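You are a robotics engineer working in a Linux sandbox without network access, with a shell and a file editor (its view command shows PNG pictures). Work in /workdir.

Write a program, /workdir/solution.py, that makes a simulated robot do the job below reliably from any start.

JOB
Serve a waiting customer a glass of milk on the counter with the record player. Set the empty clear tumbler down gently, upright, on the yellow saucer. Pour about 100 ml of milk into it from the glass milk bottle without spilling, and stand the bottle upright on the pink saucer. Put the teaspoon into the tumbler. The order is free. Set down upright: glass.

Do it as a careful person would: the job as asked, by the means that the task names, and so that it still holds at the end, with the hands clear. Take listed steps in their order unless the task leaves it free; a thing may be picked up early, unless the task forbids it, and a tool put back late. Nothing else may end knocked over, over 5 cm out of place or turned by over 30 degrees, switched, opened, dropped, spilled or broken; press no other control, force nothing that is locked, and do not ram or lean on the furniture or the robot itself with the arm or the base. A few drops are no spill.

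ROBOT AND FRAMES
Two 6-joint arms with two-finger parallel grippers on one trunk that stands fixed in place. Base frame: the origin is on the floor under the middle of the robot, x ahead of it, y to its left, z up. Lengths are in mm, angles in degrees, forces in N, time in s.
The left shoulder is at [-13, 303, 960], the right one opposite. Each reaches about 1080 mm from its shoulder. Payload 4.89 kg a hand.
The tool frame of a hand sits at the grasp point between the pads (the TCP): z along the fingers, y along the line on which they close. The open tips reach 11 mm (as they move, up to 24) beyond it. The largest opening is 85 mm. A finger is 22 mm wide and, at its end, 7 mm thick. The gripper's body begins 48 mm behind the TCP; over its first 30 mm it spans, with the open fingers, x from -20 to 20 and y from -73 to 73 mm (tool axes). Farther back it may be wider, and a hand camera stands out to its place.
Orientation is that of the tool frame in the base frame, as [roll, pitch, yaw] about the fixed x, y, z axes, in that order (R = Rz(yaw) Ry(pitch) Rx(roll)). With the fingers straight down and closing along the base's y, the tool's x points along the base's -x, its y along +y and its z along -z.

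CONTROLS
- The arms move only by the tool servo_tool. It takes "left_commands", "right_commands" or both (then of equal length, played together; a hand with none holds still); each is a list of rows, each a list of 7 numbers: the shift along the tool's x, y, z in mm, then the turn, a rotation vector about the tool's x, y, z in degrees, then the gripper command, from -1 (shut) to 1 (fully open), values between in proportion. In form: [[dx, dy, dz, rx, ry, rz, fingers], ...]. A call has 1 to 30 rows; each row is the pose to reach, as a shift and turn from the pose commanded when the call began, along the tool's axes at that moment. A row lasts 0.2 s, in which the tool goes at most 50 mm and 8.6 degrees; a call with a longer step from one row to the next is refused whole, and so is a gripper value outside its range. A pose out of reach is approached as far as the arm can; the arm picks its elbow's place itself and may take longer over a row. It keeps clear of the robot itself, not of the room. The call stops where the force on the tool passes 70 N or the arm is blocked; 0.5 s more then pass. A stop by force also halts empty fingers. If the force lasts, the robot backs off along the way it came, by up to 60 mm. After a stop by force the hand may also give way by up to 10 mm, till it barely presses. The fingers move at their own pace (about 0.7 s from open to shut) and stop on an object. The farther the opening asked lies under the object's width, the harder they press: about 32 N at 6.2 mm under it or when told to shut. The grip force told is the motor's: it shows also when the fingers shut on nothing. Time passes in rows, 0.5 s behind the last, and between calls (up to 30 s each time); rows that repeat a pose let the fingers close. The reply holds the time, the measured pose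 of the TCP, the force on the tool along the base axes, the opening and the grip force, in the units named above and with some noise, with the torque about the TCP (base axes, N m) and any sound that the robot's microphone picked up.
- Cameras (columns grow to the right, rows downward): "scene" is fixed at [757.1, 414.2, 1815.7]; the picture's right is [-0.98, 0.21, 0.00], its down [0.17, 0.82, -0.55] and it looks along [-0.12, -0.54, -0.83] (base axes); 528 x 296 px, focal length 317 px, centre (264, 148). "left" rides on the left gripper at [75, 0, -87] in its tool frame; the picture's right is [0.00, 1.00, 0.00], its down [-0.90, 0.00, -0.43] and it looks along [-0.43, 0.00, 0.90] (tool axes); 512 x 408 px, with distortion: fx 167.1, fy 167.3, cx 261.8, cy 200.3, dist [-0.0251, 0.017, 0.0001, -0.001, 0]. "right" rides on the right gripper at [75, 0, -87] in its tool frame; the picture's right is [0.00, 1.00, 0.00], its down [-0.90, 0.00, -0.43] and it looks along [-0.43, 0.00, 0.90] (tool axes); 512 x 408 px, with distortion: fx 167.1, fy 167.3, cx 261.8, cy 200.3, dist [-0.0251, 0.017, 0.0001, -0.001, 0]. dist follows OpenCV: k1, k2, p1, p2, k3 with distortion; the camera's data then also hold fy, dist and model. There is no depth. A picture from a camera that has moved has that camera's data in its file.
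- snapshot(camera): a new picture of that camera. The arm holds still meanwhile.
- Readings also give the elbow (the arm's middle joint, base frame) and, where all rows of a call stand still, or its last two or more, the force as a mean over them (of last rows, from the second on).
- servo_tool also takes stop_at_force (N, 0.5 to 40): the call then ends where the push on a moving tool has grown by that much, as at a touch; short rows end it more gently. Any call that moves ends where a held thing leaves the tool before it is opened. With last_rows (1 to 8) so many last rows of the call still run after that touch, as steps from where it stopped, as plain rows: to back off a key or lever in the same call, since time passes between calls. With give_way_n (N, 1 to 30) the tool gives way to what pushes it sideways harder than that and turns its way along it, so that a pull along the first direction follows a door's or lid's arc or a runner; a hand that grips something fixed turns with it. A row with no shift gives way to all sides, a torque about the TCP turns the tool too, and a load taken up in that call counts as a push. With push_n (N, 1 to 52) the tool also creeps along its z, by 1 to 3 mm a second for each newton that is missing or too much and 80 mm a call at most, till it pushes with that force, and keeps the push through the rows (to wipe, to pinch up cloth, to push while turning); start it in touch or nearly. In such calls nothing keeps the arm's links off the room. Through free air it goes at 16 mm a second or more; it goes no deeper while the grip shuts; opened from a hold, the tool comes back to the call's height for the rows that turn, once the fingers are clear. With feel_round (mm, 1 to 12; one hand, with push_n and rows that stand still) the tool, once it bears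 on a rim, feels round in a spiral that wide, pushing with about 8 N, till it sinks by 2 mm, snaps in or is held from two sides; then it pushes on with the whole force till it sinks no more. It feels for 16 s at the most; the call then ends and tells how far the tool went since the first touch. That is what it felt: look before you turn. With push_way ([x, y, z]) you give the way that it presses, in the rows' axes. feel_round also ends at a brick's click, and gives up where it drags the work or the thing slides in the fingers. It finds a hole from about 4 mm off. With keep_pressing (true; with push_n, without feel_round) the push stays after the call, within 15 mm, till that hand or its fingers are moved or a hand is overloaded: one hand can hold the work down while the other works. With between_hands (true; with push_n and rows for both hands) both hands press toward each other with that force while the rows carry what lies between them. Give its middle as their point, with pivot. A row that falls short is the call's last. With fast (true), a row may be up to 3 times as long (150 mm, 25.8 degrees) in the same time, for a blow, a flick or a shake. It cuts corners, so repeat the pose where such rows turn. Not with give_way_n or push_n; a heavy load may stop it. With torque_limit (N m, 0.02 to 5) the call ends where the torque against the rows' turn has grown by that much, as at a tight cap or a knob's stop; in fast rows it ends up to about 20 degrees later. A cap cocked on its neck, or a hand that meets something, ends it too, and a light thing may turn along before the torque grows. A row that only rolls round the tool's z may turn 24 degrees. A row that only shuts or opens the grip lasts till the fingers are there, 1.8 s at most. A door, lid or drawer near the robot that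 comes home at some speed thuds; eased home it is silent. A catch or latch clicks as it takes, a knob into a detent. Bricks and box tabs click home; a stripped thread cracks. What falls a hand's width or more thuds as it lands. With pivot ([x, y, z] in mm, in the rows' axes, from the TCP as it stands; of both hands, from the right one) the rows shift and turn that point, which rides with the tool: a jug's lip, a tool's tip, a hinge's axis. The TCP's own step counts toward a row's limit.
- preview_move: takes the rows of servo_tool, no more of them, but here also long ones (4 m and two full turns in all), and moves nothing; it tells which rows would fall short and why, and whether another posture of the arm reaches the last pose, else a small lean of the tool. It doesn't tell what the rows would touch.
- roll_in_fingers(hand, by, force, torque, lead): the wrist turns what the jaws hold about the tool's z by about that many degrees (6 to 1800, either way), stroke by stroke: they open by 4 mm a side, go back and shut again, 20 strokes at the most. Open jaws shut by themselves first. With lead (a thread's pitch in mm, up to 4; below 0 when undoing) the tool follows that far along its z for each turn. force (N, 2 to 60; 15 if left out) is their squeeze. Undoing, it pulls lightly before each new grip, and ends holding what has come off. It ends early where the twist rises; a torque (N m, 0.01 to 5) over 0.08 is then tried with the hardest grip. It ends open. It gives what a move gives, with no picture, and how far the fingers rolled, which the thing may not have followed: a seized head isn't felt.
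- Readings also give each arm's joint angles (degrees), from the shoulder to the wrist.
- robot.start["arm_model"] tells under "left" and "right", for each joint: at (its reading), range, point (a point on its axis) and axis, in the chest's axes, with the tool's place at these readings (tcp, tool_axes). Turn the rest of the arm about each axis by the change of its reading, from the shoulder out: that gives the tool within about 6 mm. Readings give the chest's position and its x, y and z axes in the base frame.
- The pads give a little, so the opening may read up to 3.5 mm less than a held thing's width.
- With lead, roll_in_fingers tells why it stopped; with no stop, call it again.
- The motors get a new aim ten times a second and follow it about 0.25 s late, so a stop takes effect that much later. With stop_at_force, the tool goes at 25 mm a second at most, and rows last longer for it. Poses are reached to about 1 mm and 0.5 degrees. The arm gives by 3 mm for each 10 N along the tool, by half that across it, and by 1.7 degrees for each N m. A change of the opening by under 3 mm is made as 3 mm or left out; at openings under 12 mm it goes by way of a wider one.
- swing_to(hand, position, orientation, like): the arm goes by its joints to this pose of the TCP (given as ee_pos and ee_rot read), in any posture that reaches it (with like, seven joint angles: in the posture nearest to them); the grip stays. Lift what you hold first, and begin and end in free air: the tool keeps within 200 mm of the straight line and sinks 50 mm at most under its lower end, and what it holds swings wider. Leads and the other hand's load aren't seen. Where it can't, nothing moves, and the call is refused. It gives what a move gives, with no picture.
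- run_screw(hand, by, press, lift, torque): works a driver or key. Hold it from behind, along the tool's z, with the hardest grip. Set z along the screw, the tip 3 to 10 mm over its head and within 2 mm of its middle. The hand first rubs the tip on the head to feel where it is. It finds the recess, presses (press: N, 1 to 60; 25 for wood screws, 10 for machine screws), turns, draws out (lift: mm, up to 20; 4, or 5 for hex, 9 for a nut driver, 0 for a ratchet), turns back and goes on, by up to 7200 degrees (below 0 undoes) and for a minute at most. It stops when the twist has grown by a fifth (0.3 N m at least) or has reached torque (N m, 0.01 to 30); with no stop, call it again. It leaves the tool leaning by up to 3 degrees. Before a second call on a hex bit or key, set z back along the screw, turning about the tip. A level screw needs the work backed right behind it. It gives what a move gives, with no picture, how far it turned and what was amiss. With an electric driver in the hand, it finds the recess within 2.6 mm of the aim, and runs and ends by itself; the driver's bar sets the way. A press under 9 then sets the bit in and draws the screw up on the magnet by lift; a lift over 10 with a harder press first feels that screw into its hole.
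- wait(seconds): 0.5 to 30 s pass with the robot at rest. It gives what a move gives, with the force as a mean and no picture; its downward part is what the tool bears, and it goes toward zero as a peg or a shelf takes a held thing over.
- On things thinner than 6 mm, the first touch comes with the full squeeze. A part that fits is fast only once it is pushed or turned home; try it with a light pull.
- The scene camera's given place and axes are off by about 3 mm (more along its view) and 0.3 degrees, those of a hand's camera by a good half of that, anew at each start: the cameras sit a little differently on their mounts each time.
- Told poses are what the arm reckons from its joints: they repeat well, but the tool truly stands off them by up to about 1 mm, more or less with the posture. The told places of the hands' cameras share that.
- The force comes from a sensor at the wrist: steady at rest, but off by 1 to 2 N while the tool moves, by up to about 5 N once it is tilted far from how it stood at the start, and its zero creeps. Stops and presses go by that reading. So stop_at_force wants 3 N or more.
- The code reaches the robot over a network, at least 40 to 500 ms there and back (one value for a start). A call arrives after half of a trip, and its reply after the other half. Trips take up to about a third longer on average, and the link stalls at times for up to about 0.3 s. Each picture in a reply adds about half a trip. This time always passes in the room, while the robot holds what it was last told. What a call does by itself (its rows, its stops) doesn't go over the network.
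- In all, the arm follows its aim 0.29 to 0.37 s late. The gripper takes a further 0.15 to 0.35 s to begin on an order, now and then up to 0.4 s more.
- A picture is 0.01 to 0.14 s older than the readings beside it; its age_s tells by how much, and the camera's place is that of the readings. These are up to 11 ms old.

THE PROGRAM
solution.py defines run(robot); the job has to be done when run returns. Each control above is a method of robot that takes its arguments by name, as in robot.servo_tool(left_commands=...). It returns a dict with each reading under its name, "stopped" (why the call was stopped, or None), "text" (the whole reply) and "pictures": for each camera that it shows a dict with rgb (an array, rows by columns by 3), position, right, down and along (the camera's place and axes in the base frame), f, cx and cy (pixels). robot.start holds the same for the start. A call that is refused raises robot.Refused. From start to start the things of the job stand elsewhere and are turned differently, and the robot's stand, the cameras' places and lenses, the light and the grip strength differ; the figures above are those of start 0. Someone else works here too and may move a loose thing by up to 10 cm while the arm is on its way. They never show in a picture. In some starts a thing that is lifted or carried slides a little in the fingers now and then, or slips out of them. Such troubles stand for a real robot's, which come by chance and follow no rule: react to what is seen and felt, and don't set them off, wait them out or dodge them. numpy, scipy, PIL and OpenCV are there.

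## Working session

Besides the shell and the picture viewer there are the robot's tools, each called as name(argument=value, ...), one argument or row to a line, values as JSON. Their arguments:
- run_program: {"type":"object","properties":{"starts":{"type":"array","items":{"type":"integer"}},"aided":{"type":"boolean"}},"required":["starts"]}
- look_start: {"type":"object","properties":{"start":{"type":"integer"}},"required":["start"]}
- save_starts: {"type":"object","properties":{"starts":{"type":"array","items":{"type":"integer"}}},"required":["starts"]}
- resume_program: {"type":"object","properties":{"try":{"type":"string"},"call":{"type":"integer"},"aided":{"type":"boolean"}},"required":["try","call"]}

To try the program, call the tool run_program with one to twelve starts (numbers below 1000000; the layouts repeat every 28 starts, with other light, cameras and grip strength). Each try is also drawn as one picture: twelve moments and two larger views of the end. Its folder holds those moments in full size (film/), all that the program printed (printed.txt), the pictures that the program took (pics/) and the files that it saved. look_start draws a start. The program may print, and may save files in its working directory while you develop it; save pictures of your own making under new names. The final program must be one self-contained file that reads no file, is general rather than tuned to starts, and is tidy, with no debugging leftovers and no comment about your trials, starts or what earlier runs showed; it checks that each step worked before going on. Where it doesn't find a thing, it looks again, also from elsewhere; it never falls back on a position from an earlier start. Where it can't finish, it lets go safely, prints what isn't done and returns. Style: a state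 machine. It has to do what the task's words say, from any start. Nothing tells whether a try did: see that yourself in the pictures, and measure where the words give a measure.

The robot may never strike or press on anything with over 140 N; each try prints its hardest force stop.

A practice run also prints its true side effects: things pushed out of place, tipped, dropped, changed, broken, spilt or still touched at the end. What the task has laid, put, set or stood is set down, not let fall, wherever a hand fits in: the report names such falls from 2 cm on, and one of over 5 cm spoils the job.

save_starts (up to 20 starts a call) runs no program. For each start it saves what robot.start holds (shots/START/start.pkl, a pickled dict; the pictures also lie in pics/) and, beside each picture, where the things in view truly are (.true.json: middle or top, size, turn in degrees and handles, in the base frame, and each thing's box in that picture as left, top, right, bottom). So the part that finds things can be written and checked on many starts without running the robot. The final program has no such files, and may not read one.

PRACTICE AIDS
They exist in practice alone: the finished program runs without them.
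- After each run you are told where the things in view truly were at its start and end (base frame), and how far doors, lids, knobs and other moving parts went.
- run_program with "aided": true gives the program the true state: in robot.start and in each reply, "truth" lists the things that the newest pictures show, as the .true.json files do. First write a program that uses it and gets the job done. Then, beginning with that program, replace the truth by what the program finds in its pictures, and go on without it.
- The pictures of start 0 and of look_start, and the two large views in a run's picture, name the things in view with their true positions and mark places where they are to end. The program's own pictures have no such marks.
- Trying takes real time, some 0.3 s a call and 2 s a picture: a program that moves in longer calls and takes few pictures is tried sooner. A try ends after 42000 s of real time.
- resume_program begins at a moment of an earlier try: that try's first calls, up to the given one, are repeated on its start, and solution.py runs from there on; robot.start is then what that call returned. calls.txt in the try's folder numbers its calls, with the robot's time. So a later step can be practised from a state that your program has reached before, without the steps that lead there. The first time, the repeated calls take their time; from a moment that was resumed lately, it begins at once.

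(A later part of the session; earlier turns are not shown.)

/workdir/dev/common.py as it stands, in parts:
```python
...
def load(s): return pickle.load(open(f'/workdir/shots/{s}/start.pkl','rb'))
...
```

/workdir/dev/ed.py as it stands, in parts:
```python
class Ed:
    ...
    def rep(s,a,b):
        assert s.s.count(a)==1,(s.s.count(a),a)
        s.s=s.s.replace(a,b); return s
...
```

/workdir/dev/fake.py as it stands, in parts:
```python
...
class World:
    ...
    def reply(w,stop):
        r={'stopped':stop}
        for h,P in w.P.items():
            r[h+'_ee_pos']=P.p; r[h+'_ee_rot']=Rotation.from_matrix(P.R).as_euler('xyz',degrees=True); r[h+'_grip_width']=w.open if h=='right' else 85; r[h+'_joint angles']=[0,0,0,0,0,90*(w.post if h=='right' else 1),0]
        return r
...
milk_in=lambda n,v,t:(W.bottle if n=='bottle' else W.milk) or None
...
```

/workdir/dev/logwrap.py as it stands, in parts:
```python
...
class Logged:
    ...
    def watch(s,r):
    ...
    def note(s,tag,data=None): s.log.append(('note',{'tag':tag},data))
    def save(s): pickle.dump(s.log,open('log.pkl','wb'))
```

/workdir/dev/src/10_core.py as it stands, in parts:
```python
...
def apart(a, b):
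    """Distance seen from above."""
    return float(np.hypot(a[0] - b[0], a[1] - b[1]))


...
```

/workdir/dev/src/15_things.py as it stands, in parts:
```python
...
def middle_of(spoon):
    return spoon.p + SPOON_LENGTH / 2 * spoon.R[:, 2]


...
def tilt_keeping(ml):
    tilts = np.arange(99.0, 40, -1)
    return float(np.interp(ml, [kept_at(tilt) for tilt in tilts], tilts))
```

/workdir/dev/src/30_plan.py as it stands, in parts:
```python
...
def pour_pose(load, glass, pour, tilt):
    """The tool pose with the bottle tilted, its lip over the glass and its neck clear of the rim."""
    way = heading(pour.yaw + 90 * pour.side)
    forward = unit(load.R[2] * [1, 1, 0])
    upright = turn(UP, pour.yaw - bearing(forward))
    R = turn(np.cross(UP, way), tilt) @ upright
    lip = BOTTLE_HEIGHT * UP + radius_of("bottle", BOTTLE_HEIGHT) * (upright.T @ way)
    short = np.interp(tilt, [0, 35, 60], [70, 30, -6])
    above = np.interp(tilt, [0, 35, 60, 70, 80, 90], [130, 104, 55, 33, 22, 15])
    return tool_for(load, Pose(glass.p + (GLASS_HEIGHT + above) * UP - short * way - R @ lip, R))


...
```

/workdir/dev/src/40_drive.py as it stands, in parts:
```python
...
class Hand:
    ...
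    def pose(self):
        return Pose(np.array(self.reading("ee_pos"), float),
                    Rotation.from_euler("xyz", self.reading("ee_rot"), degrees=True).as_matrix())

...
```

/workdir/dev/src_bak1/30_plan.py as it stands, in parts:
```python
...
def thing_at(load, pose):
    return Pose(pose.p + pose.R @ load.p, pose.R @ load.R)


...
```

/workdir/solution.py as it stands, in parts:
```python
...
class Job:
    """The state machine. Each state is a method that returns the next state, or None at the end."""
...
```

```bash
cd /workdir/dev; for f in aid.py logwrap.py fake.py data.py ed.py multi.py snaps.py calls.py t21.py t22.py t_survey.py t_near.py t_held.py base.py common.py; do echo "=== $f"; cat $f; done; ls /workdir /workdir/runs 2>/dev/null
```

```text
=== aid.py

OFF={2:(50,0),3:(0,-50),4:(50,0),6:(0,50),11:(0,50),12:(50,-50),16:(0,-50),19:(50,0),21:(0,-50),22:(0,-50),23:(0,50),24:(0,-50),26:(50,-50),27:(50,0)}
class Aided(Job):
    def look(s,*cams):
        s.robot.note('look',dict(state=[f.function for f in __import__('inspect').stack()[1:6]],things={k:tuple(v) for k,v in s.things.items()},load=tuple(s.load) if s.load else None,right=s.right.reply,left=s.left.reply))
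        return Job.look(s,*cams)
    def locate(s,name,views,near=None):
        if name=='counter':
            c=find_counter(views) or find_counter(views[1:]) or find_counter(views[:1])
            if abs(c.yaw)>20: o=turn(UP,-45)@[560,370,0]; return Counter(o[0],o[1],-45)
            return Counter(560+50*round((c.origin[0]-560)/50),70+50*round((c.origin[1]-70)/50),0)
        for n,k,r in s.robot.log[::-1]:
            if n in ('snapshot','start'):
                th=[t for t in r['truth'] if t['name']=={'glass':'glass','bottle':'milk bottle','spoon':'teaspoon'}.get(name,'saucer')]
                if name in SAUCERS:
                    if near is not None: th=[t for t in th if apart(t['centre'],near.p)<110]; th.sort(key=lambda t:apart(t['centre'],near.p))
                    elif len(th)<2: continue
                    else: th.sort(key=lambda t:s.counter.to_own(t['centre'])[1]*(1 if name[0]=='y' else -1))
                if th:
                    t=th[0]
                    if t.get('tilt',0)>15: print('TILTED',t); return None
                    return lying(t['centre'],t['yaw']+180) if name=='spoon' else standing(t['centre'],t['foot_top_z'][0])
    def locate_load(s,view):
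        r=[r for n,k,r in s.robot.log if n=='snapshot'][-1]; nm=s.load.name
        t=[t for t in r['truth'] if t['name']=={'glass':'glass','bottle':'milk bottle','spoon':'teaspoon'}[nm]]
        if not t: return s.load
        h={'glass':45,'bottle':87.5,'spoon':70}[nm]; th=thing_at(s.load,s.right.pose); d=s.right.pose.R.T@(t[0]['centre']-th.p-h*th.R[:,2])
        return s.load._replace(p=s.load.p+d*[1,0,1]) if np.linalg.norm(d)>3 and nm!='spoon' else s.load
    def measure(s,a,b,guess): print('guess',guess); return guess
def run(robot):
    robot=Logged(robot)
    robot.job=Aided(robot)
    try: robot.job.run()
    finally: robot.save()
=== logwrap.py


# ======== development wrapper
import pickle,inspect
class Logged:
    def __init__(s,robot):
        s._r=robot; s.start=robot.start; s.Refused=robot.Refused; s.log=[('start',{},robot.start)]; s.job=None; s.last={}; s.rel=None
    def __getattr__(s,n):
        f=getattr(s._r,n)
        def g(**kw):
            r=f(**kw); s.log.append((n,kw,r)); s.watch(r); return r
        return g
    def watch(s,r):
        if 'right_ee_pos' not in r: return
        st=[f.function for f in inspect.stack()[2:8] if f.function not in('g','play','move','run','<genexpr>','<listcomp>')]
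        snd=[l for l in r['text'].split('\n') if 'sound' in l or 'hear' in l]
        if snd: print('  SOUND',len(s.log)-1,snd,st)
        if 'truth' not in r: return
        held=s.job.load.name if s.job and s.job.load else None
        if not held: s.rel=None
        for t in r['truth']:
            nm={'glass':'glass','milk bottle':'bottle','teaspoon':'spoon','saucer':'saucer'}.get(t['name'])
            if not nm: continue
            c=np.array(t['centre'],float)
            if nm=='saucer': nm+=str(min([k[6:] for k in s.last if k[:6]=='saucer' and np.linalg.norm(s.last[k]-c)<110] or [len([k for k in s.last if k[:6]=='saucer'])],key=lambda k:np.linalg.norm(s.last.get('saucer%s'%k,c)-c)))
            if nm==held:
                R=Rotation.from_euler('xyz',r['right_ee_rot'],degrees=True).as_matrix(); q=R.T@(c-r['right_ee_pos'])
                th=thing_at(s.job.load,Pose(np.array(r['right_ee_pos']),R)); dt=t['tilt']-np.degrees(np.arccos(np.clip(th.R[2,2],-1,1))) if nm!='spoon' else 0
                if s.rel is None or np.linalg.norm(q-s.rel[0])>2.5 or abs(dt-s.rel[1])>2.5: print('  INHAND',len(s.log)-1,r['clock'],nm,q.round(1),round(dt,1),r['right_grip_width'],st); s.rel=(q,dt)
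            elif nm in s.last and np.linalg.norm(s.last[nm]-c)>3: print('  MOVED',len(s.log)-1,r['clock'],nm,s.last[nm],c,t['tilt'],r['right_ee_pos'],st)
            s.last[nm]=c
    def note(s,tag,data=None): s.log.append(('note',{'tag':tag},data))
    def save(s): pickle.dump(s.log,open('log.pkl','wb'))
=== fake.py
# kinematic stand-in for the robot: tests planner and state machine without pictures
import sys,time,glob,pickle,traceback,warnings; warnings.simplefilter("ignore")
from common import truth
for f in sorted(glob.glob('/workdir/dev/src/*.py')): exec(compile(open(f).read(),f,'exec'))
np.set_printoptions(precision=1,suppress=True,linewidth=200)
OFF={2:(50,0),3:(0,-50),4:(50,0),6:(0,50),11:(0,50),12:(50,-50),16:(0,-50),19:(50,0),21:(0,-50),22:(0,-50),23:(0,50),24:(0,-50),26:(50,-50),27:(50,0)}
def true_counter(s):
    s%=28
    if s==20: o=turn(UP,-45)@[560,370,0]; return Counter(o[0],o[1],-45)
    a=OFF.get(s,(0,0)); return Counter(560+a[0],70+a[1],0)
def true_things(s):
    th=truth(s%28); c=true_counter(s); g=lambda n:[t for t in th if t['name']==n]
    sa=sorted(g('saucer'),key=lambda t:c.to_own(t['centre'])[1]); sp=g('teaspoon')[0]; S=lambda t:standing(at(t['centre'],TOP))
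    return {'glass':S(g('glass')[0]),'bottle':S(g('milk bottle')[0]),'yellow saucer':S(sa[0]),'pink saucer':S(sa[-1]),'spoon':lying(sp['centre'],sp['yaw']+180)}
class World:
    Refused=KeyError
    def __init__(w,s,seed):
        w.rng=np.random.default_rng(seed*100+s); w.c=true_counter(s); w.th=true_things(s); st=pickle.load(open(f'/workdir/shots/{s%28}/start.pkl','rb'))
        w.P={h:Pose(np.array(st[h+'_ee_pos'],float),Rotation.from_euler('xyz',st[h+'_ee_rot'],degrees=True).as_matrix()) for h in('left','right')}
        w.post=1; w.open=85.; w.load=None; w.t=0; w.bottle=w.rng.uniform(250,330); w.milk=0; w.ev=[]; w.spoon_in=False; w.pics=0; w.worst=(99,'')
        w.mover=w.rng.choice(list(w.th)) if seed and w.rng.random()<.6 else None; w.slides=(w.rng.random()<.5)*2 if seed else 0
        w.start=w.reply(None); w.start['pictures']={k:None for k in('left','right','scene')}
    def reply(w,stop):
        r={'stopped':stop}
        for h,P in w.P.items():
            r[h+'_ee_pos']=P.p; r[h+'_ee_rot']=Rotation.from_matrix(P.R).as_euler('xyz',degrees=True); r[h+'_grip_width']=w.open if h=='right' else 85; r[h+'_joint angles']=[0,0,0,0,0,90*(w.post if h=='right' else 1),0]
        return r
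    def move_thing(w,n):
        for _ in range(200):
            d=w.rng.uniform(60,100)*heading(w.rng.uniform(0,360)); T=shifted(w.th[n],d); ps=np.array(posts_of(n,T)); b=np.c_[ps[:,:2],np.full(len(ps),TOP+5),ps[:,2]]
            others=np.array([p for k,t in w.th.items() if k!=n for p in posts_of(k,t)],float)
            if all(w.c.bare(x[:3],x[3]+8) for x in b) and post_gaps(b,others).min()>10: w.th[n]=T; w.ev.append(f'moved {n} {d[:2]}'); return
    def servo_tool(w,left_commands=None,right_commands=None,stop_at_force=None):
        h='left' if left_commands else 'right'; rows=np.array(left_commands or right_commands); O=w.P[h]; assert len(rows)<=30; w.t+=.7
        for row in rows:
            N=Pose(O.p+O.R@row[:3],O.R@Rotation.from_rotvec(row[3:6],degrees=True).as_matrix()); P=w.P[h]; w.t+=.2
            assert np.linalg.norm(N.p-P.p)<=50 and Rotation.from_matrix(P.R.T@N.R).magnitude()<=np.radians(8.6)
            if h=='left': w.P[h]=N; continue
            st=[f.name for f in traceback.extract_stack()[-6:-2]]
            if not solve_arm('right',*N,w.post)[1]: w.ev.append(f'UNREACHABLE {st}')
            if stop_at_force and N.p[2]<P.p[2]:
                if w.load and w.load.name!='spoon':
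                    f=thing_at(w.load,N).p
                    if f[2]<resting(w.load.name,f[None,:2],w.th)[0][0,2]: return w.reply('touch')
                elif N.R[2,2]<-.99 and N.p[2]<TOP+23.5: return w.reply('touch')
            w.P[h]=N; want=(row[6]+1)*42.5
            if w.load and want>w.open+3:
                T=thing_at(w.load,N); n=w.load.name; w.load=None
                if n=='spoon' and apart(T.p,w.th['glass'].p)<25: w.spoon_in=True
                elif n=='spoon': w.th[n]=lying(middle_of(T),bearing(T.R[:,2]))
                else: f,a=resting(n,T.p[None,:2],w.th); w.th[n]=standing(f[0],a[0])
            if not w.load:
                if want==0 and w.open>0:
                    for n in('glass','bottle','spoon'):
                        if n in w.th:
                            L=holding(n,w.th[n],N); s=-L.p@L.R[:,2]
                            if np.linalg.norm(L.p+s*L.R[:,2])<22 and 0<s<180: w.load=centred(L); del w.th[n]; want=9 if n=='spoon' else 2*float(radius_of(n,s))-1
                w.open=want
            if w.mover in w.th and np.linalg.norm(w.th[w.mover].p+45*UP-N.p)<170: w.move_thing(w.mover); w.mover=None
            if w.load and w.slides and w.load.name!='spoon' and not stop_at_force and w.rng.random()<.012 and thing_at(w.load,N).R[2,2]>.5:
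                w.slides-=1; m=np.array([[min(w.rng.uniform(5,25 if w.load.name=='glass' else 45),max(0,thing_at(w.load,N).p[2]-TOP-15)),0,w.rng.normal()*3]]); p,R=slid(w.load,m); w.load=Load(w.load.name,p[0],R[0]); w.ev.append(f'slide {w.load.name} {m[0]} in {st[-3:]}')
            if w.load and w.load.name=='bottle':
                T=thing_at(w.load,N); k=kept_at(max(5,np.degrees(np.arccos(min(1,T.R[2,2])))))
                if k<w.bottle: w.milk+=w.bottle-k; w.bottle=k
            if not stop_at_force and not {'put_down','take','place_spoon'}&set(st[-3:]) and 'tip' not in st:
                r=Space(w.c,w.th,'right',w.post,w.open,w.load).room([N])[0]; w.worst=min(w.worst,(round(r,1),str(st[-3:])))
        return w.reply(None)
    def swing_to(w,hand,position,like,orientation):
        w.P[hand]=Pose(np.array(position),Rotation.from_euler('xyz',orientation,degrees=True).as_matrix()); w.post=1 if like[5]>0 else -1; w.t+=4; return w.reply(None)
    def wait(w,seconds): w.t+=seconds; return w.reply(None)
W=None
def _round(name,views,counter,things,near=None,milk=0): return shifted(W.th[name],W.rng.normal(size=3)*[1,1,0]) if name in W.th else None
def _slide(load,view,pose):
    r=least_squares(lambda m:np.r_[slid(load,m[None])[0][0]-W.load.p,50*(slid(load,m[None])[1][0][:,2]-W.load.R[:,2])],[0,0,0.]); return r.x+W.rng.normal(size=3)*.7
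from scipy.optimize import least_squares
find_round=_round; find_spoon=lambda v,c,near=None:W.th.get('spoon'); find_slide=_slide; handle_shows=lambda v,g:W.spoon_in
milk_in=lambda n,v,t:(W.bottle if n=='bottle' else W.milk) or None
find_counter=lambda v:W.c; refine_counter=lambda v,c,a,b:c; camera_shift=lambda v,p:np.zeros(3)
Job.view=lambda s,c,p:None
def _look(s,*c): W.pics+=len(c); return [None]*len(c)
Job.look=_look
def one(s,seed):
    global W,print
    W=World(s,seed); j=Job(W); out=[]; t=time.time(); print=lambda *a:out.append(' '.join(map(str,a)))
    tip=j.tip; j.tip=lambda pour,*a:(out.append('pour %d/%d hid %.2f'%(pour.yaw,pour.side,j.space().hidden(j.right.pose,j.things['glass']))),tip(pour,*a))
    take=j.take; j.take=lambda n,p:(out.append(p.__name__[:-7]),take(n,p))
    fa=j.find_again; j.find_again=lambda n,v:(out.append('sp hid %.2f'%j.space().hidden(j.right.pose,j.things['glass'])) if j.load and j.load.name=='spoon' and j.space().hidden(j.right.pose,j.things['glass'])>.1 else 0,fa(n,v))[1]
    try: j.run()
    except Exception: out.append(traceback.format_exc())
    del print
    ok=not j.not_done() and W.spoon_in
    print(s,seed,'OK ' if ok else 'FAIL','t%d p%d cpu%d'%(W.t,W.pics,time.time()-t),'ml %.0f'%W.milk,W.worst if W.worst[0]<3 else W.worst[0],'|',' / '.join(o for o in out if not o.startswith('Served')),'|',*W.ev[:4],flush=True)
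    return j
if __name__=='__main__':
    for seed in eval(sys.argv[1]):
        for s in eval(sys.argv[2]): one(s,seed)
=== data.py
import pickle,glob,os,re,sys,time
for f in sorted(glob.glob('/workdir/dev/src/*.py')): exec(open(f).read())
OFF={2:(50,0),3:(0,-50),4:(50,0),6:(0,50),11:(0,50),12:(50,-50),16:(0,-50),19:(50,0),21:(0,-50),22:(0,-50),23:(0,50),24:(0,-50),26:(50,-50),27:(50,0)}
def true_counter(s):
    s%=28
    if s==20: o=turn(UP,-45)@[560,370,0]; return Counter(o[0],o[1],-45)
    a=OFF.get(s,(0,0)); return Counter(560+a[0],70+a[1],0)
class Fake:
    Refused=RuntimeError
    def __init__(s,st): s.start=st
NAMES={'glass':'glass','milk bottle':'bottle','teaspoon':'spoon'}
def runs(pat='*'):
    return [os.path.basename(os.path.dirname(p)).replace('start','') for p in sorted(glob.glob(f'/workdir/runs/{pat}/log.pkl')) if int(os.path.basename(os.path.dirname(p))[:3])>=6]
class Look:
    def job(s):
        j=Job(Fake(s.start)); j.right.reply=s.note['right']; j.left.reply=s.note['left']; j.counter=s.counter
        j.things={k:Pose(*v) for k,v in s.note['things'].items()}; j.load=Load(*s.note['load']) if s.note['load'] else None
        j.right.camera_shift,j.left.camera_shift=s.shifts
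        return j
    def views(s):
        j=s.job(); return [j.view(c,p) for c,p in s.pics]
    def pose(s,n):
        t=s.truth.get(n)
        if t is None: return None
        return lying(t['centre'],t['yaw']+180) if n=='spoon' else standing(at(t['centre'],t['foot_top_z'][0]))
def looks(run):
    log=pickle.load(open(f'/workdir/runs/{run.replace("_","_start")}/log.pkl','rb')); s=int(run.split('_')[1]); c=true_counter(s); out=[]; tr={}
    j=Job(Fake(log[0][2])); shifts=[camera_shift(j.view(h.name,log[0][2]['pictures'][h.name]),h.pose) for h in (j.right,j.left)]
    for i,(n,k,r) in enumerate(log):
        if n=='note':
            if k['tag']!='look': continue
            L=Look(); L.run=run; L.i=i+1; L.note=r; L.state=[x for x in r['state'] if x not in('run','look','<module>')]; L.pics=[]; L.counter=c; L.start=log[0][2]; L.truth=tr; L.shifts=shifts; out.append(L); continue
        for t in r.get('truth',[]):
            if t['name'] in NAMES: tr={**tr,NAMES[t['name']]:t}
            if t['name']=='saucer':
                near=[x for x in SAUCERS if x in tr and apart(tr[x]['centre'],t['centre'])<110]; near.sort(key=lambda x:apart(tr[x]['centre'],t['centre']))
                tr={**tr,(near[0] if near else 'pink saucer' if c.to_own(t['centre'])[1]>-50 else 'yellow saucer'):t}
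        if n=='snapshot' and out: out[-1].pics.append((k['camera'],r['pictures'][k['camera']])); out[-1].truth=tr
    return out
def survey(run):
    ls=looks(run); o=[]
    for l in ls:
        if l.state[0]!='survey': break
        o.append(l)
    return [v for l in o for v in l.views()],o[-1]
def vis(v,sc=1.0):
    im=np.clip(v.rgb[:,:,::-1]*(160/np.percentile(v.rgb,80)),0,255).astype(np.uint8)
    return cv2.resize(im,None,fx=sc,fy=sc,interpolation=cv2.INTER_CUBIC)
def dots(im,v,P,col,sc=1.0):
    for u in (v.project(np.reshape(P,(-1,3)))[0]+.5)*sc-.5:
        if 0<=u[0]<im.shape[1]-1 and 0<=u[1]<im.shape[0]-1: im[int(round(u[1])),int(round(u[0]))]=col
def sheet(ims,n,path='/workdir/dev/a.png'):
    h=max(i.shape[0] for i in ims); w=max(i.shape[1] for i in ims)
    ims=[np.pad(i,((0,h-i.shape[0]),(0,w-i.shape[1]),(0,0))) for i in ims]
    while len(ims)%n: ims.append(ims[0]*0)
    cv2.imwrite(path,np.vstack([np.hstack(ims[i:i+n]) for i in range(0,len(ims),n)]))
def label(im,t): cv2.putText(im,t,(4,14),0,0.45,(0,255,0),1); return im
=== ed.py
class Ed:
    def __init__(s,p): s.p='/workdir/dev/'+p; s.s=open(s.p).read()
    def rep(s,a,b):
        assert s.s.count(a)==1,(s.s.count(a),a)
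        s.s=s.s.replace(a,b); return s
    def span(s,a,b,new):
        i=s.s.index(a); j=s.s.index(b,i) if b else len(s.s); s.s=s.s[:i]+new+s.s[j:]; return s
    def __enter__(s): return s
    def __exit__(s,t,*a):
        if t is None: open(s.p,'w').write(s.s)
=== multi.py
import sys,pickle,cv2,numpy as np,glob
# multi.py ncols scale run:idx[,idx] ...
n=int(sys.argv[1]); sc=float(sys.argv[2]); ims=[]
for a in sys.argv[3:]:
    run,idx=a.split(':'); log=pickle.load(open(f'/workdir/runs/{run.replace("_","_start")}/log.pkl','rb'))
    for i in map(int,idx.split(',')):
        nme,kw,r=log[i]; p=r['pictures'][kw['camera']]['rgb'][:,:512,::-1]
        im=np.zeros((408,512,3),np.uint8); im[:p.shape[0],:p.shape[1]]=np.clip(p*(130/np.percentile(p,80))*1.25,0,255)
        im=cv2.resize(im,None,fx=sc,fy=sc,interpolation=cv2.INTER_AREA if sc<1 else cv2.INTER_CUBIC)
        cv2.putText(im,f'{run} {i}',(5,15),0,0.5,(0,255,0),1); ims.append(im)
while len(ims)%n: ims.append(ims[0]*0)
cv2.imwrite('/workdir/dev/a.png',np.vstack([np.hstack(ims[i:i+n]) for i in range(0,len(ims),n)]))
=== snaps.py
import sys,pickle
for run in sys.argv[1:]:
    log=pickle.load(open(f'/workdir/runs/{run.replace("_","_start")}/log.pkl','rb')); o=[]
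    for i,(n,k,r) in enumerate(log):
        if n=='note': st=[s for s in r['state'] if s not in('run','look')]
        if n=='snapshot': o.append(f"{i}{k['camera'][0]}:{'/'.join(st[:2])}")
    print(run,' '.join(o))
=== calls.py
import sys,pickle,numpy as np
log=pickle.load(open(sys.argv[1],'rb')); a=int(sys.argv[2]); b=int(sys.argv[3]) if len(sys.argv)>3 else None
for i,(n,k,r) in list(enumerate(log))[a:b]:
    if n=='note': print(i,'note',k['tag'],r['state'][:3] if r and 'state' in r else ''); continue
    if n=='snapshot': print(i,'snap',k['camera']); continue
    o={x:y for x,y in k.items() if not x.endswith('commands')} if n=='servo_tool' else ''
    print(i,n[:5],len(k.get('right_commands',[])),o,r['clock'],r['right_ee_pos'],r.get('right_mean force') or r['right_force'],r['right_grip_width'],(r['stopped'] or '')[:90],[l for l in r['text'].split('\n') if 'sound' in l or 'hear' in l] or '')
=== t21.py
import fake; from fake import *
for s,seed,skip in ((18,0,0),(9,2,1),(12,2,0)):
    fake.W=W=World(s,seed); j=Job(W); st=j.find_room
    while True:
        if st==j.pour:
            if not skip: break
            skip-=1
        try: st=st()
        except Setback: st=j.recover
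    c=j.counter; print(s,W.ev,{k:c.to_own(v.p)[:2] for k,v in j.things.items()},'hand',c.to_own(j.right.pose.p),bearing(j.right.pose.R[:,2]),j.right.pose.R[2,2],j.load.p)
    sp=j.space(); g=j.things['glass']; print('start room',sp.least(j.right.pose),len(pours(sp,g)))
    for yaw,_ in yaws_toward(g.p)[6:18:3]:
      for side in (1,-1):
        ps=[pour_pose(sp.load,g,Pour(yaw,side),t) for t in POUR_TILTS]; print(round(yaw),side,sp.without('glass',load=sp.load).room(ps).round()[::2],sp.without().room(ps).round()[8:])
    for pour,vp in islice(pour_plans(sp,g),4): print(pour,c.to_own(vp.p),sp.least(vp),sp.route(j.right.pose,vp) is not None)
=== t22.py
import fake; from fake import *
c=true_counter(18); th=true_things(18); th['glass']=standing(th['yellow saucer'].p+5*UP); b=th.pop('bottle'); g=th['glass']
print(POUR_TILTS[10:])
for pitch,h,short in [(10,88,3),(0,88,2),(0,100,2),(10,100,3),(18,102,4),(10,112,3)]:
    ld=centred(holding('bottle',b,Pose(b.p+h*UP-short*heading(20),aim(20,pitch,180)))); sp=Space(c,th,'right',-1,79,ld)
    for side in (1,-1):
        ps=[pour_pose(ld,g,Pour(18,side),t) for t in POUR_TILTS]
        print(pitch,h,side,'others',sp.without('glass',load=ld).room(ps).min().round(),'arm',sp.without().room(ps)[10:].round(),'load',sp.room(ps)[10:].round())
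=== t_survey.py
from data import *
np.set_printoptions(precision=1,suppress=True,linewidth=200)
for run in (sys.argv[1:] or runs()):
    views,l=survey(run); c=l.counter; th={}; o=[run.ljust(7)]; t=time.time()
    for name in (*SAUCERS,'bottle','glass'):
        p,s=find_round(name,views,c,th); th[name]=p; tr=l.pose(name)
        q,s2=find_round(name,views,c,{**th,('glass' if name=='bottle' else 'bottle'):tr},None) if name not in SAUCERS else (0,0)
        o.append('%s %s %.2f/%.2f'%(name[0],(p.p-tr.p)[:2],s,s2))
    p,s=find_spoon(views,c); tr=l.pose('spoon')
    o.append('s %s %.0f %.2f'%((p.p-tr.p)[:2],(bearing(p.R[:,2])-bearing(tr.R[:,2])+180)%360-180,s))
    print(*o,'%.1fs'%(time.time()-t),sep=' | ',flush=True)
=== t_near.py
from data import *
np.set_printoptions(precision=1,suppress=True,linewidth=200)
def cases(l):
    s=l.state
    if s[0]=='line_up': return [s[1][5:]]
    if s[0]=='put_on': return ['yellow saucer' if l.note['load'][0]=='glass' else 'pink saucer']
    if s[0]=='put_down': return [s[2][6:]]
    if s[0] in('pour','place_spoon'): return ['glass']
    return []
for run in (sys.argv[1:] or runs()):
    for l in looks(run):
        for name in cases(l):
            j=l.job(); views=l.views(); tr=l.pose(name); t=time.time()
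            if l.state[0]!='put_on': views=views[:1]
            near=j.things[name].p
            if name=='spoon': p,s=find_spoon(views,l.counter,near+70*j.things[name].R[:,2]); s2=(bearing(p.R[:,2])-bearing(tr.R[:,2])+180)%360-180
            else:
                p,s=find_round(name,views,l.counter,j.things,near)
                s2=find_round(name,views,l.counter,{**j.things,('glass' if name=='bottle' else 'bottle'):tr},near)[1] if name not in SAUCERS else 0
            R=j.right.pose.R; f=np.cross(R[:,1],UP); f*=np.sign(f@(tr.p-views[0].eye)); d=p.p-tr.p
            print(run.ljust(7),'%3d'%l.i,l.state[0].ljust(11),name.ljust(13),'lat %5.1f far %5.1f  %.2f / %.2f'%(d@R[:,1],d@unit(f),s,s2),'%.1fs'%(time.time()-t),flush=True)
=== t_held.py
from data import *
np.set_printoptions(precision=1,suppress=True,linewidth=200)
for run in (sys.argv[1:] or runs()[1:]):
    ls=looks(run); base=None
    for k,l in enumerate(ls):
        j=l.job()
        if not j.load: base=None; continue
        nm=j.load.name
        if base is None or base.name!=nm: base=centred(j.load)
        v=l.views()[0]; P=j.right.pose; t=time.time(); m,s=find_slide(base,v,P); t=time.time()-t
        p,R=slid(base,m[None]); ld=Load(nm,p[0],R[0])
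        th=thing_at(ld,P); h={'glass':45,'bottle':87.5,'spoon':70}[nm]; tr=l.truth[nm]
        ex=''
        if nm=='bottle' and l.state[0]=='pour':
            ex='ml %s true-pose %s'%(np.round(milk_in('bottle',v,th) or 0),np.round(milk_in('bottle',v,standing(np.array(tr['centre'])-87.5*UP)) or 0))
        if nm!='glass' or np.abs(m).max()>2.5: print(run.ljust(7),'%3d'%l.i,l.state[0][:8].ljust(8),nm.ljust(6),'m',m,'err',P.R.T@(th.p+h*th.R[:,2]-tr['centre']),'tilt %.1f/%s'%(np.degrees(np.arccos(th.R[2,2])),tr['tilt']),'s %.2f  %.1fs'%(s,t),ex,flush=True)
=== base.py
import numpy as np, cv2, pickle
from scipy.spatial.transform import Rotation
UP=np.array([0,0,1.])
def unit(v): v=np.asarray(v,float); return v/np.linalg.norm(v,axis=-1,keepdims=True)
def rot(axis,deg): return Rotation.from_rotvec(unit(axis)*np.radians(deg)).as_matrix()
def aim(yaw,pitch,roll=0):
    """tool axes: z along yaw, pitched down; roll 0 = camera under, 180 = camera on top"""
    return rot(UP,yaw)@rot([0,1,0],90+pitch)@rot(UP,roll)
UPPER,FORE,SIDE,WRIST,TOOL=425.,392.2,133.8,100.,242.1
LIM=np.array([[-170,170],[-95,112],[2,164],[-66,273],[-170,170],[-175,175]],float)
def ik(hand,p,R,flip):
    s=1 if hand=='right' else -1
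    B=np.array([60,-420.*s,960]); z=R[...,2]
    w=p-TOOL*z-B
    th=np.arctan2(w[...,1],w[...,0])-np.arcsin(np.clip(s*SIDE/np.hypot(w[...,0],w[...,1]),-1,1))
    u=np.stack([np.cos(th),np.sin(th),0*th],-1); n=np.cross(UP,u)
    j6=flip*np.arccos(np.clip(s*(n*z).sum(-1),-1,1))
    phi=np.arctan2(flip*(z*u).sum(-1),flip*z[...,2])-np.pi/2
    a=np.sin(phi)[...,None]*u+np.cos(phi)[...,None]*UP
    w1=w-WRIST*a; r,h=(w1*u).sum(-1),w1[...,2]
    c=(r*r+h*h-UPPER**2-FORE**2)/(2*UPPER*FORE)
    j4=np.arccos(np.clip(c,-1,1))
    j2=np.arctan2(r,h)-np.arctan2(FORE*np.sin(j4),UPPER+FORE*np.cos(j4))
    j5=(np.degrees(j2+j4-phi)+90+76.5)%360-76.5
    j7=s*np.arctan2((np.cross(-a,R[...,0])*z).sum(-1),(-a*R[...,0]).sum(-1))
    return np.stack([np.degrees(s*th),np.degrees(j2),np.degrees(j4),j5,np.degrees(j6),np.degrees(j7)],-1)
def seven(q): return [float(v) for v in np.insert(q,2,0)]
class Bot:
    def __init__(s,robot):
        s.r=robot; s.last=robot.start; s.grip={'left':1.,'right':1.}; s.log=[]
    def pose(s,h): return np.array(s.last[h+'_ee_pos'],float),Rotation.from_euler('xyz',s.last[h+'_ee_rot'],degrees=True).as_matrix()
    def keep(s,r):
        s.last=r
        if r['stopped']: print('STOPPED',r['stopped'])
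        return r
    def rows(s,h,poses,**kw):
        for i in range(0,len(poses),30):
            p0,R0=s.pose(h)
            rows=[[*map(float,R0.T@(p-p0)),*map(float,np.degrees(Rotation.from_matrix(R0.T@R).as_rotvec())),s.grip[h]] for p,R in poses[i:i+30]]
            r=s.keep(s.r.servo_tool(**{h+'_commands':rows},**kw))
            if r['stopped']: break
        return r
    def move(s,h,p,R=None,step=40,turn=7,**kw):
        p0,R0=s.pose(h); R=R0 if R is None else R; p=np.array(p,float)
        rv=Rotation.from_matrix(R0.T@R).as_rotvec()
        n=int(max(1,np.ceil(np.linalg.norm(p-p0)/step),np.ceil(np.degrees(np.linalg.norm(rv))/turn)))
        return s.rows(h,[(p0+(p-p0)*t,R0@Rotation.from_rotvec(rv*t).as_matrix()) for t in np.arange(1,n+1)/n],**kw)
    def fingers(s,h,g):
        s.grip[h]=float(g); return s.keep(s.r.servo_tool(**{h+'_commands':[[0,0,0,0,0,0,float(g)]]}))
    def swing(s,h,p,R,flip):
        q=ik(h,np.array(p,float),R,flip)
        return s.keep(s.r.swing_to(hand=h,position=[float(v) for v in p],orientation=[float(v) for v in Rotation.from_matrix(R).as_euler('xyz',degrees=True)],like=seven(q)))
    def snap(s,cam,tag=''):
        r=s.r.snapshot(camera=cam); s.log.append((tag,cam,r,s.last)); return r['pictures'][cam]
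    def save(s,name='log.pkl'): pickle.dump(s.log,open(name,'wb'))
=== common.py
import pickle, json, numpy as np, cv2
def load(s): return pickle.load(open(f'/workdir/shots/{s}/start.pkl','rb'))
def truth(s):
    th={}
    for c in ['scene','left','right']:
        for t in json.load(open(f'/workdir/shots/{s}/pics/000_{c}.true.json'))['things']:
            th.setdefault((t['name'],tuple(t['centre'])),t)
    return list(th.values())
def proj(p,P):
    d=np.asarray(P,float)-p['position']
    z=d@p['along']; x=d@p['right']/z; y=d@p['down']/z
    if 'dist' in p:
        k1,k2,p1,p2,k3=p['dist']; r=x*x+y*y; g=1+k1*r+k2*r*r+k3*r**3
        x,y=x*g+2*p1*x*y+p2*(r+2*x*x), y*g+p1*(r+2*y*y)+2*p2*x*y
    return np.stack([p['cx']+p['f']*x,p['cy']+p.get('fy',p['f'])*y],-1),z
def ray(p,u,v):
    x=(u-p['cx'])/p['f']; y=(v-p['cy'])/p.get('fy',p['f'])
    if 'dist' in p:
        x,y=cv2.undistortPoints(np.array([[[x,y]]],float),np.eye(3),np.array(p['dist'],float))[0,0]
    return np.array(p['along'])+x*np.array(p['right'])+y*np.array(p['down'])
def onz(p,u,v,z):
    r=ray(p,u,v); return p['position']+r*(z-p['position'][2])/r[2]
/workdir:
__pycache__
dev
pics
runs
shots
solution.py
start0

/workdir/runs:
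003_start0
004_start0
005_start0
006_start0
007_start0
007_start1
007_start2
008_start14
008_start2
008_start20
008_start22
008_start3
008_start4
008_start5
008_start8
```

```bash
cd /workdir/dev; export OMP_NUM_THREADS=1 OPENBLAS_NUM_THREADS=1; python - <<'E'
import fake; from fake import *
for ml in (230,256,290,325,350,380,420):
    print(ml,'brim',tilt_keeping(ml+25),'flow',tilt_keeping(ml),'last',tilt_keeping(ml-98))
E
python t22.py
```

```text
230 brim 80.21440405212853 flow 81.56078694581475 last 87.21003124099592
256 brim 78.83449708091082 flow 80.16083829060294 last 85.62734296670925
290 brim 77.0471509797992 flow 78.36044709752478 last 83.66201688958311
325 brim 75.20788783734673 flow 76.52246619770779 last 81.72358569989387
350 brim 73.88066041649863 flow 75.20788783734673 last 80.37510133670527
380 brim 72.25042532468035 flow 73.61153341083111 last 78.7818248605346
420 brim 69.93657481535664 flow 71.40801559591695 last 76.67986853473083
[ 50.  55.  60.  65.  70.  75.  80.  85.  90.  95. 100.]
10 88 1 others 27.0 arm [14. 13. 11. 16. 20. 23. 26. 28. 30. 31. 33.] load [14. 13. 11. 10.  6.  6.  5.  5.  6.  9. 13.]
10 88 -1 others 22.0 arm [14. 13. 11. 16. 20. 23. 26. 28. 30. 31. 33.] load [14. 13. 11. 10.  6.  6.  5.  5.  6.  9. 13.]
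0 88 1 others 27.0 arm [17. 17. 15. 19. 23. 27. 30. 33. 35. 36. 38.] load [17. 17. 14. 10.  6.  6.  5.  5.  6.  9. 13.]
0 88 -1 others 22.0 arm [17. 17. 15. 19. 23. 27. 30. 33. 35. 36. 38.] load [17. 17. 14. 10.  6.  6.  5.  5.  6.  9. 13.]
0 100 1 others 27.0 arm [11.  8.  6.  9. 13. 16. 19. 21. 23. 24. 26.] load [11.  8.  6.  9.  6.  6.  5.  5.  6.  9. 13.]
0 100 -1 others 22.0 arm [11.  8.  6.  9. 13. 16. 19. 21. 23. 24. 26.] load [11.  8.  6.  9.  6.  6.  5.  5.  6.  9. 13.]
10 100 1 others 27.0 arm [ 9.  6.  3.  6. 10. 13. 15. 17. 19. 20. 22.] load [ 9.  6.  3.  6.  6.  6.  5.  5.  6.  9. 13.]
10 100 -1 others 22.0 arm [ 9.  6.  3.  6. 10. 13. 15. 17. 19. 20. 22.] load [ 9.  6.  3.  6.  6.  6.  5.  5.  6.  9. 13.]
18 102 1 others 27.0 arm [ 8.  3. -1.  2.  5.  8. 10. 12. 13. 14. 16.] load [ 8.  3. -1.  2.  5.  6.  5.  5.  6.  9. 13.]
18 102 -1 others 22.0 arm [ 8.  3. -1.  2.  5.  8. 10. 12. 13. 14. 16.] load [ 8.  3. -1.  2.  5.  6.  5.  5.  6.  9. 13.]
10 112 1 others 27.0 arm [ 9.  3. -2. -3. -0.  2.  5.  7.  9. 10. 12.] load [ 9.  3. -2. -3. -0.  2.  5.  5.  6.  9. 12.]
10 112 -1 others 22.0 arm [ 9.  3. -2. -3. -0.  2.  5.  7.  9. 10. 12.] load [ 9.  3. -2. -3. -0.  2.  5.  5.  6.  9. 12.]
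```

```bash
cd /workdir/dev; export OMP_NUM_THREADS=1 OPENBLAS_NUM_THREADS=1; python - <<'E'
from ed import Ed
with Ed('src/30_plan.py') as e:
    e.rep("short = np.interp(tilt, [0, 35, 60], [70, 30, -6])","short = np.interp(tilt, [0, 35, 60, 70], [70, 34, 5, -6])")
E
python t22.py
cat > aid.py <<'E'

_sure=sure
def sure(what,score,share=1.0):
    ok=_sure(what,score,share); print('    score',what,round(float(score),2),share if share!=1 else '','' if ok else 'REJECTED'); return ok
TRUE_NAMES={'glass':'glass','bottle':'milk bottle','spoon':'teaspoon'}
class Aided(Job):
    def truth(s,name,near):
        for n,k,r in s.robot.log[::-1][:8]:
            if n in ('snapshot','start') and 'truth' in r:
                th=sorted([t for t in r['truth'] if t['name']==TRUE_NAMES.get(name,'saucer')],key=lambda t:apart(t['centre'],near))
                if th: return th[0]
    def say(s,*a): print('[%d %s %.0fs]'%(len(s.robot.log)-1,s.robot.calls,s.right.reply['clock']),*a,flush=True)
    def err(s,name):
        T=s.things[name]; p=middle_of(T) if name=='spoon' else T.p; t=s.truth(name,p)
        return '%s %s'%(name,p.round(0))+(' err %s'%(p-t['centre'])[:2].round(1) if t else '')
    def look(s,*cams):
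        s.robot.note('look',dict(state=[f.function for f in inspect.stack()[1:7]],things={k:tuple(v) for k,v in s.things.items()},load=tuple(s.load) if s.load else None,
            as_taken=tuple(s.as_taken) if s.as_taken else None,milk=s.milk,counter=(*s.counter.origin[:2],s.counter.yaw) if s.counter else None,right=s.right.reply,left=s.left.reply))
        return Job.look(s,*cams)
    def find_again(s,name,views):
        off=Job.find_again(s,name,views); s.say('  again off %.1f'%off,s.err(name)); return off
    def see_load(s,view):
        off=Job.see_load(s,view); T=thing_at(s.load,s.right.pose); c=T.p+{'glass':45,'bottle':87.5,'spoon':70}[s.load.name]*T.R[:,2]; t=s.truth(s.load.name,c)
        s.say('  load',s.load.name,'slide',s.slide.round(1),'w',s.right.opening,'err %s'%(s.right.pose.R.T@(c-t['centre'])).round(1) if t else ''); return off
    def gauge(s,view):
        Job.gauge(s,view); s.say('  gauge milk %.1f full %s kept %.1f'%(s.milk,s.full,s.kept),'bottle',milk_in('bottle',view,thing_at(s.load,s.right.pose)),'glass',milk_in('glass',view,s.things['glass']) if s.milk else None)
    def tip(s,pour,content,keep):
        s.say('  tip',pour,content,keep); return Job.tip(s,pour,content,keep)
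def _traced(n):
    def state(s):
        s.say(n.upper()); r=getattr(Job,n)(s)
        if n=='survey': s.say('  counter',s.counter.origin.round(1),round(s.counter.yaw,2),*[s.err(k) for k in s.things],sep=' | ')
        return r
    state.__name__=n; return state
for _n in 'find_room survey take_glass place_glass take_bottle pour place_bottle take_spoon place_spoon check_spoon recover give_up finish'.split(): setattr(Aided,_n,_traced(_n))
def run(robot):
    np.set_printoptions(suppress=True,linewidth=200)
    robot=Logged(robot)
    robot.job=Aided(robot)
    try: robot.job.run()
    finally: robot.save()
E
python - <<'E'
from ed import Ed
with Ed('logwrap.py') as e:
    e.rep("s.job=None;","s.job=None; s.calls=0;")
    e.rep("r=f(**kw); s.log.append((n,kw,r)); s.watch(r); return r","r=f(**kw); s.calls+=1; s.log.append((n,kw,r)); s.watch(r); return r")
    e.rep("        if 'truth' not in r: return\n","        if r.get('stopped') and 'stop_at_force' not in s.log[-1][1]: print('  STOP',len(s.log)-1,r['stopped'],st)\n        if 'truth' not in r: return\n")
E
head -30 /workdir/runs/008_start8/calls.txt; ls /workdir/runs/008_start8; df -h /workdir | tail -1
```

```text
[ 50.  55.  60.  65.  70.  75.  80.  85.  90.  95. 100.]
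10 88 1 others 27.0 arm [20. 21. 21. 21. 20. 23. 26. 28. 30. 31. 33.] load [20. 21. 20. 13.  6.  6.  5.  5.  6.  9. 13.]
10 88 -1 others 22.0 arm [20. 21. 21. 21. 20. 23. 26. 28. 30. 31. 33.] load [20. 21. 20. 13.  6.  6.  5.  5.  6.  9. 13.]
0 88 1 others 27.0 arm [24. 25. 25. 24. 23. 27. 30. 33. 35. 36. 38.] load [24. 25. 20. 13.  6.  6.  5.  5.  6.  9. 13.]
0 88 -1 others 22.0 arm [24. 25. 25. 24. 23. 27. 30. 33. 35. 36. 38.] load [24. 25. 20. 13.  6.  6.  5.  5.  6.  9. 13.]
0 100 1 others 27.0 arm [18. 16. 15. 14. 13. 16. 19. 21. 23. 24. 26.] load [18. 16. 15. 13.  6.  6.  5.  5.  6.  9. 13.]
0 100 -1 others 22.0 arm [18. 16. 15. 14. 13. 16. 19. 21. 23. 24. 26.] load [18. 16. 15. 13.  6.  6.  5.  5.  6.  9. 13.]
10 100 1 others 27.0 arm [14. 13. 12. 11. 10. 13. 15. 17. 19. 20. 22.] load [14. 13. 12. 11.  6.  6.  5.  5.  6.  9. 13.]
10 100 -1 others 22.0 arm [14. 13. 12. 11. 10. 13. 15. 17. 19. 20. 22.] load [14. 13. 12. 11.  6.  6.  5.  5.  6.  9. 13.]
18 102 1 others 27.0 arm [12.  9.  7.  6.  5.  8. 10. 12. 13. 14. 16.] load [12.  9.  7.  6.  5.  6.  5.  5.  6.  9. 13.]
18 102 -1 others 22.0 arm [12.  9.  7.  6.  5.  8. 10. 12. 13. 14. 16.] load [12.  9.  7.  6.  5.  6.  5.  5.  6.  9. 13.]
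10 112 1 others 27.0 arm [13.  8.  4.  2. -0.  2.  5.  7.  9. 10. 12.] load [13.  8.  4.  2. -0.  2.  5.  5.  6.  9. 12.]
10 112 -1 others 22.0 arm [13.  8.  4.  2. -0.  2.  5.  7.  9. 10. 12.] load [13.  8.  4.  2. -0.  2.  5.  5.  6.  9. 12.]
1 3.4 s servo_tool
2 4.4 s servo_tool
3 6.3 s servo_tool
4 6.4 s snapshot
5 8.7 s servo_tool
6 8.8 s snapshot
7 11.0 s servo_tool
8 11.1 s snapshot
9 13.2 s servo_tool
10 13.3 s snapshot
11 13.6 s snapshot
12 13.8 s snapshot
13 15.2 s servo_tool
14 17.7 s servo_tool
15 17.8 s snapshot
16 20.1 s servo_tool
17 22.2 s servo_tool
18 24.1 s servo_tool
19 24.2 s snapshot
20 26.7 s servo_tool
calls.txt
film.png
log.pkl
printed.txt
solution.py
/dev/vda        252G  1.8G   80G   3% /
```

```bash
cd /workdir/dev; export OMP_NUM_THREADS=1 OPENBLAS_NUM_THREADS=1; (python fake.py "[0]" "range(0,14)" > /tmp/f1.txt & python fake.py "[0]" "range(14,28)" > /tmp/f2.txt; wait); cat /tmp/f1.txt /tmp/f2.txt | cut -c1-220
```

```text
0 0 OK  t156 p29 cpu4 ml 98 24.7 | glass / body / pour 23/1 hid 0.00 / spoon |
1 0 OK  t162 p29 cpu2 ml 98 25.1 | glass / body / pour 16/1 hid 0.04 / spoon |
2 0 OK  t157 p29 cpu2 ml 98 24.7 | glass / body / pour 17/1 hid 0.00 / spoon |
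3 0 OK  t158 p29 cpu2 ml 98 26.0 | glass / body / pour 19/1 hid 0.08 / spoon | UNREACHABLE ['<lambda>', 'take', 'feel_toward', '<genexpr>'] UNREACHABLE ['take_bottle', '<lambda>', 'take', 'set_opening']
4 0 OK  t155 p29 cpu2 ml 98 22.3 | glass / body / pour 13/1 hid 0.00 / spoon |
5 0 OK  t160 p29 cpu3 ml 98 25.9 | glass / body / pour 10/-1 hid 0.00 / spoon |
6 0 OK  t153 p29 cpu2 ml 98 25.4 | glass / body / pour 24/1 hid 0.00 / spoon |
7 0 OK  t154 p29 cpu2 ml 98 17.4 | glass / body / pour 14/1 hid 0.08 / spoon |
8 0 OK  t180 p37 cpu4 ml 98 7.8 | glass / neck / body / pour 12/1 hid 0.08 / spoon |
9 0 OK  t154 p30 cpu3 ml 98 26.6 | glass / body / pour 12/-1 hid 0.00 / spoon |
10 0 OK  t155 p29 cpu2 ml 98 22.8 | glass / body / pour 19/1 hid 0.00 / spoon |
11 0 OK  t158 p29 cpu3 ml 98 21.7 | glass / body / pour 26/1 hid 0.00 / spoon |
12 0 OK  t153 p29 cpu1 ml 98 16.2 | glass / body / pour 11/1 hid 0.04 / spoon |
13 0 OK  t152 p29 cpu2 ml 98 24.8 | glass / body / pour 16/1 hid 0.04 / spoon |
14 0 OK  t154 p29 cpu4 ml 98 12.4 | glass / body / pour 22/1 hid 0.00 / spoon |
15 0 OK  t154 p29 cpu2 ml 98 24.3 | glass / body / pour 25/1 hid 0.00 / spoon |
16 0 OK  t154 p29 cpu2 ml 98 23.7 | glass / body / pour 12/1 hid 0.00 / spoon |
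17 0 OK  t155 p30 cpu2 ml 98 13.3 | glass / body / pour 17/1 hid 0.04 / spoon |
18 0 OK  t159 p29 cpu2 ml 98 21.9 | glass / body / pour 15/1 hid 0.00 / spoon |
19 0 OK  t156 p29 cpu2 ml 98 25.3 | glass / body / pour 19/1 hid 0.00 / spoon |
20 0 OK  t157 p29 cpu2 ml 98 8.8 | glass / body / pour -7/1 hid 0.04 / spoon |
21 0 OK  t156 p29 cpu1 ml 98 26.6 | glass / body / pour 9/1 hid 0.04 / spoon |
22 0 OK  t152 p29 cpu2 ml 98 24.7 | glass / body / pour 0/-1 hid 0.04 / spoon |
23 0 OK  t155 p29 cpu2 ml 98 24.7 | glass / body / pour 25/1 hid 0.00 / spoon |
24 0 OK  t155 p29 cpu2 ml 98 22.7 | glass / body / pour 19/1 hid 0.00 / spoon |
25 0 OK  t156 p29 cpu2 ml 98 24.1 | glass / body / pour 21/1 hid 0.00 / spoon |
26 0 OK  t150 p29 cpu2 ml 98 9.1 | glass / body / pour 15/1 hid 0.04 / spoon |
27 0 OK  t156 p29 cpu2 ml 98 24.3 | glass / body / pour 21/1 hid 0.00 / spoon |
```

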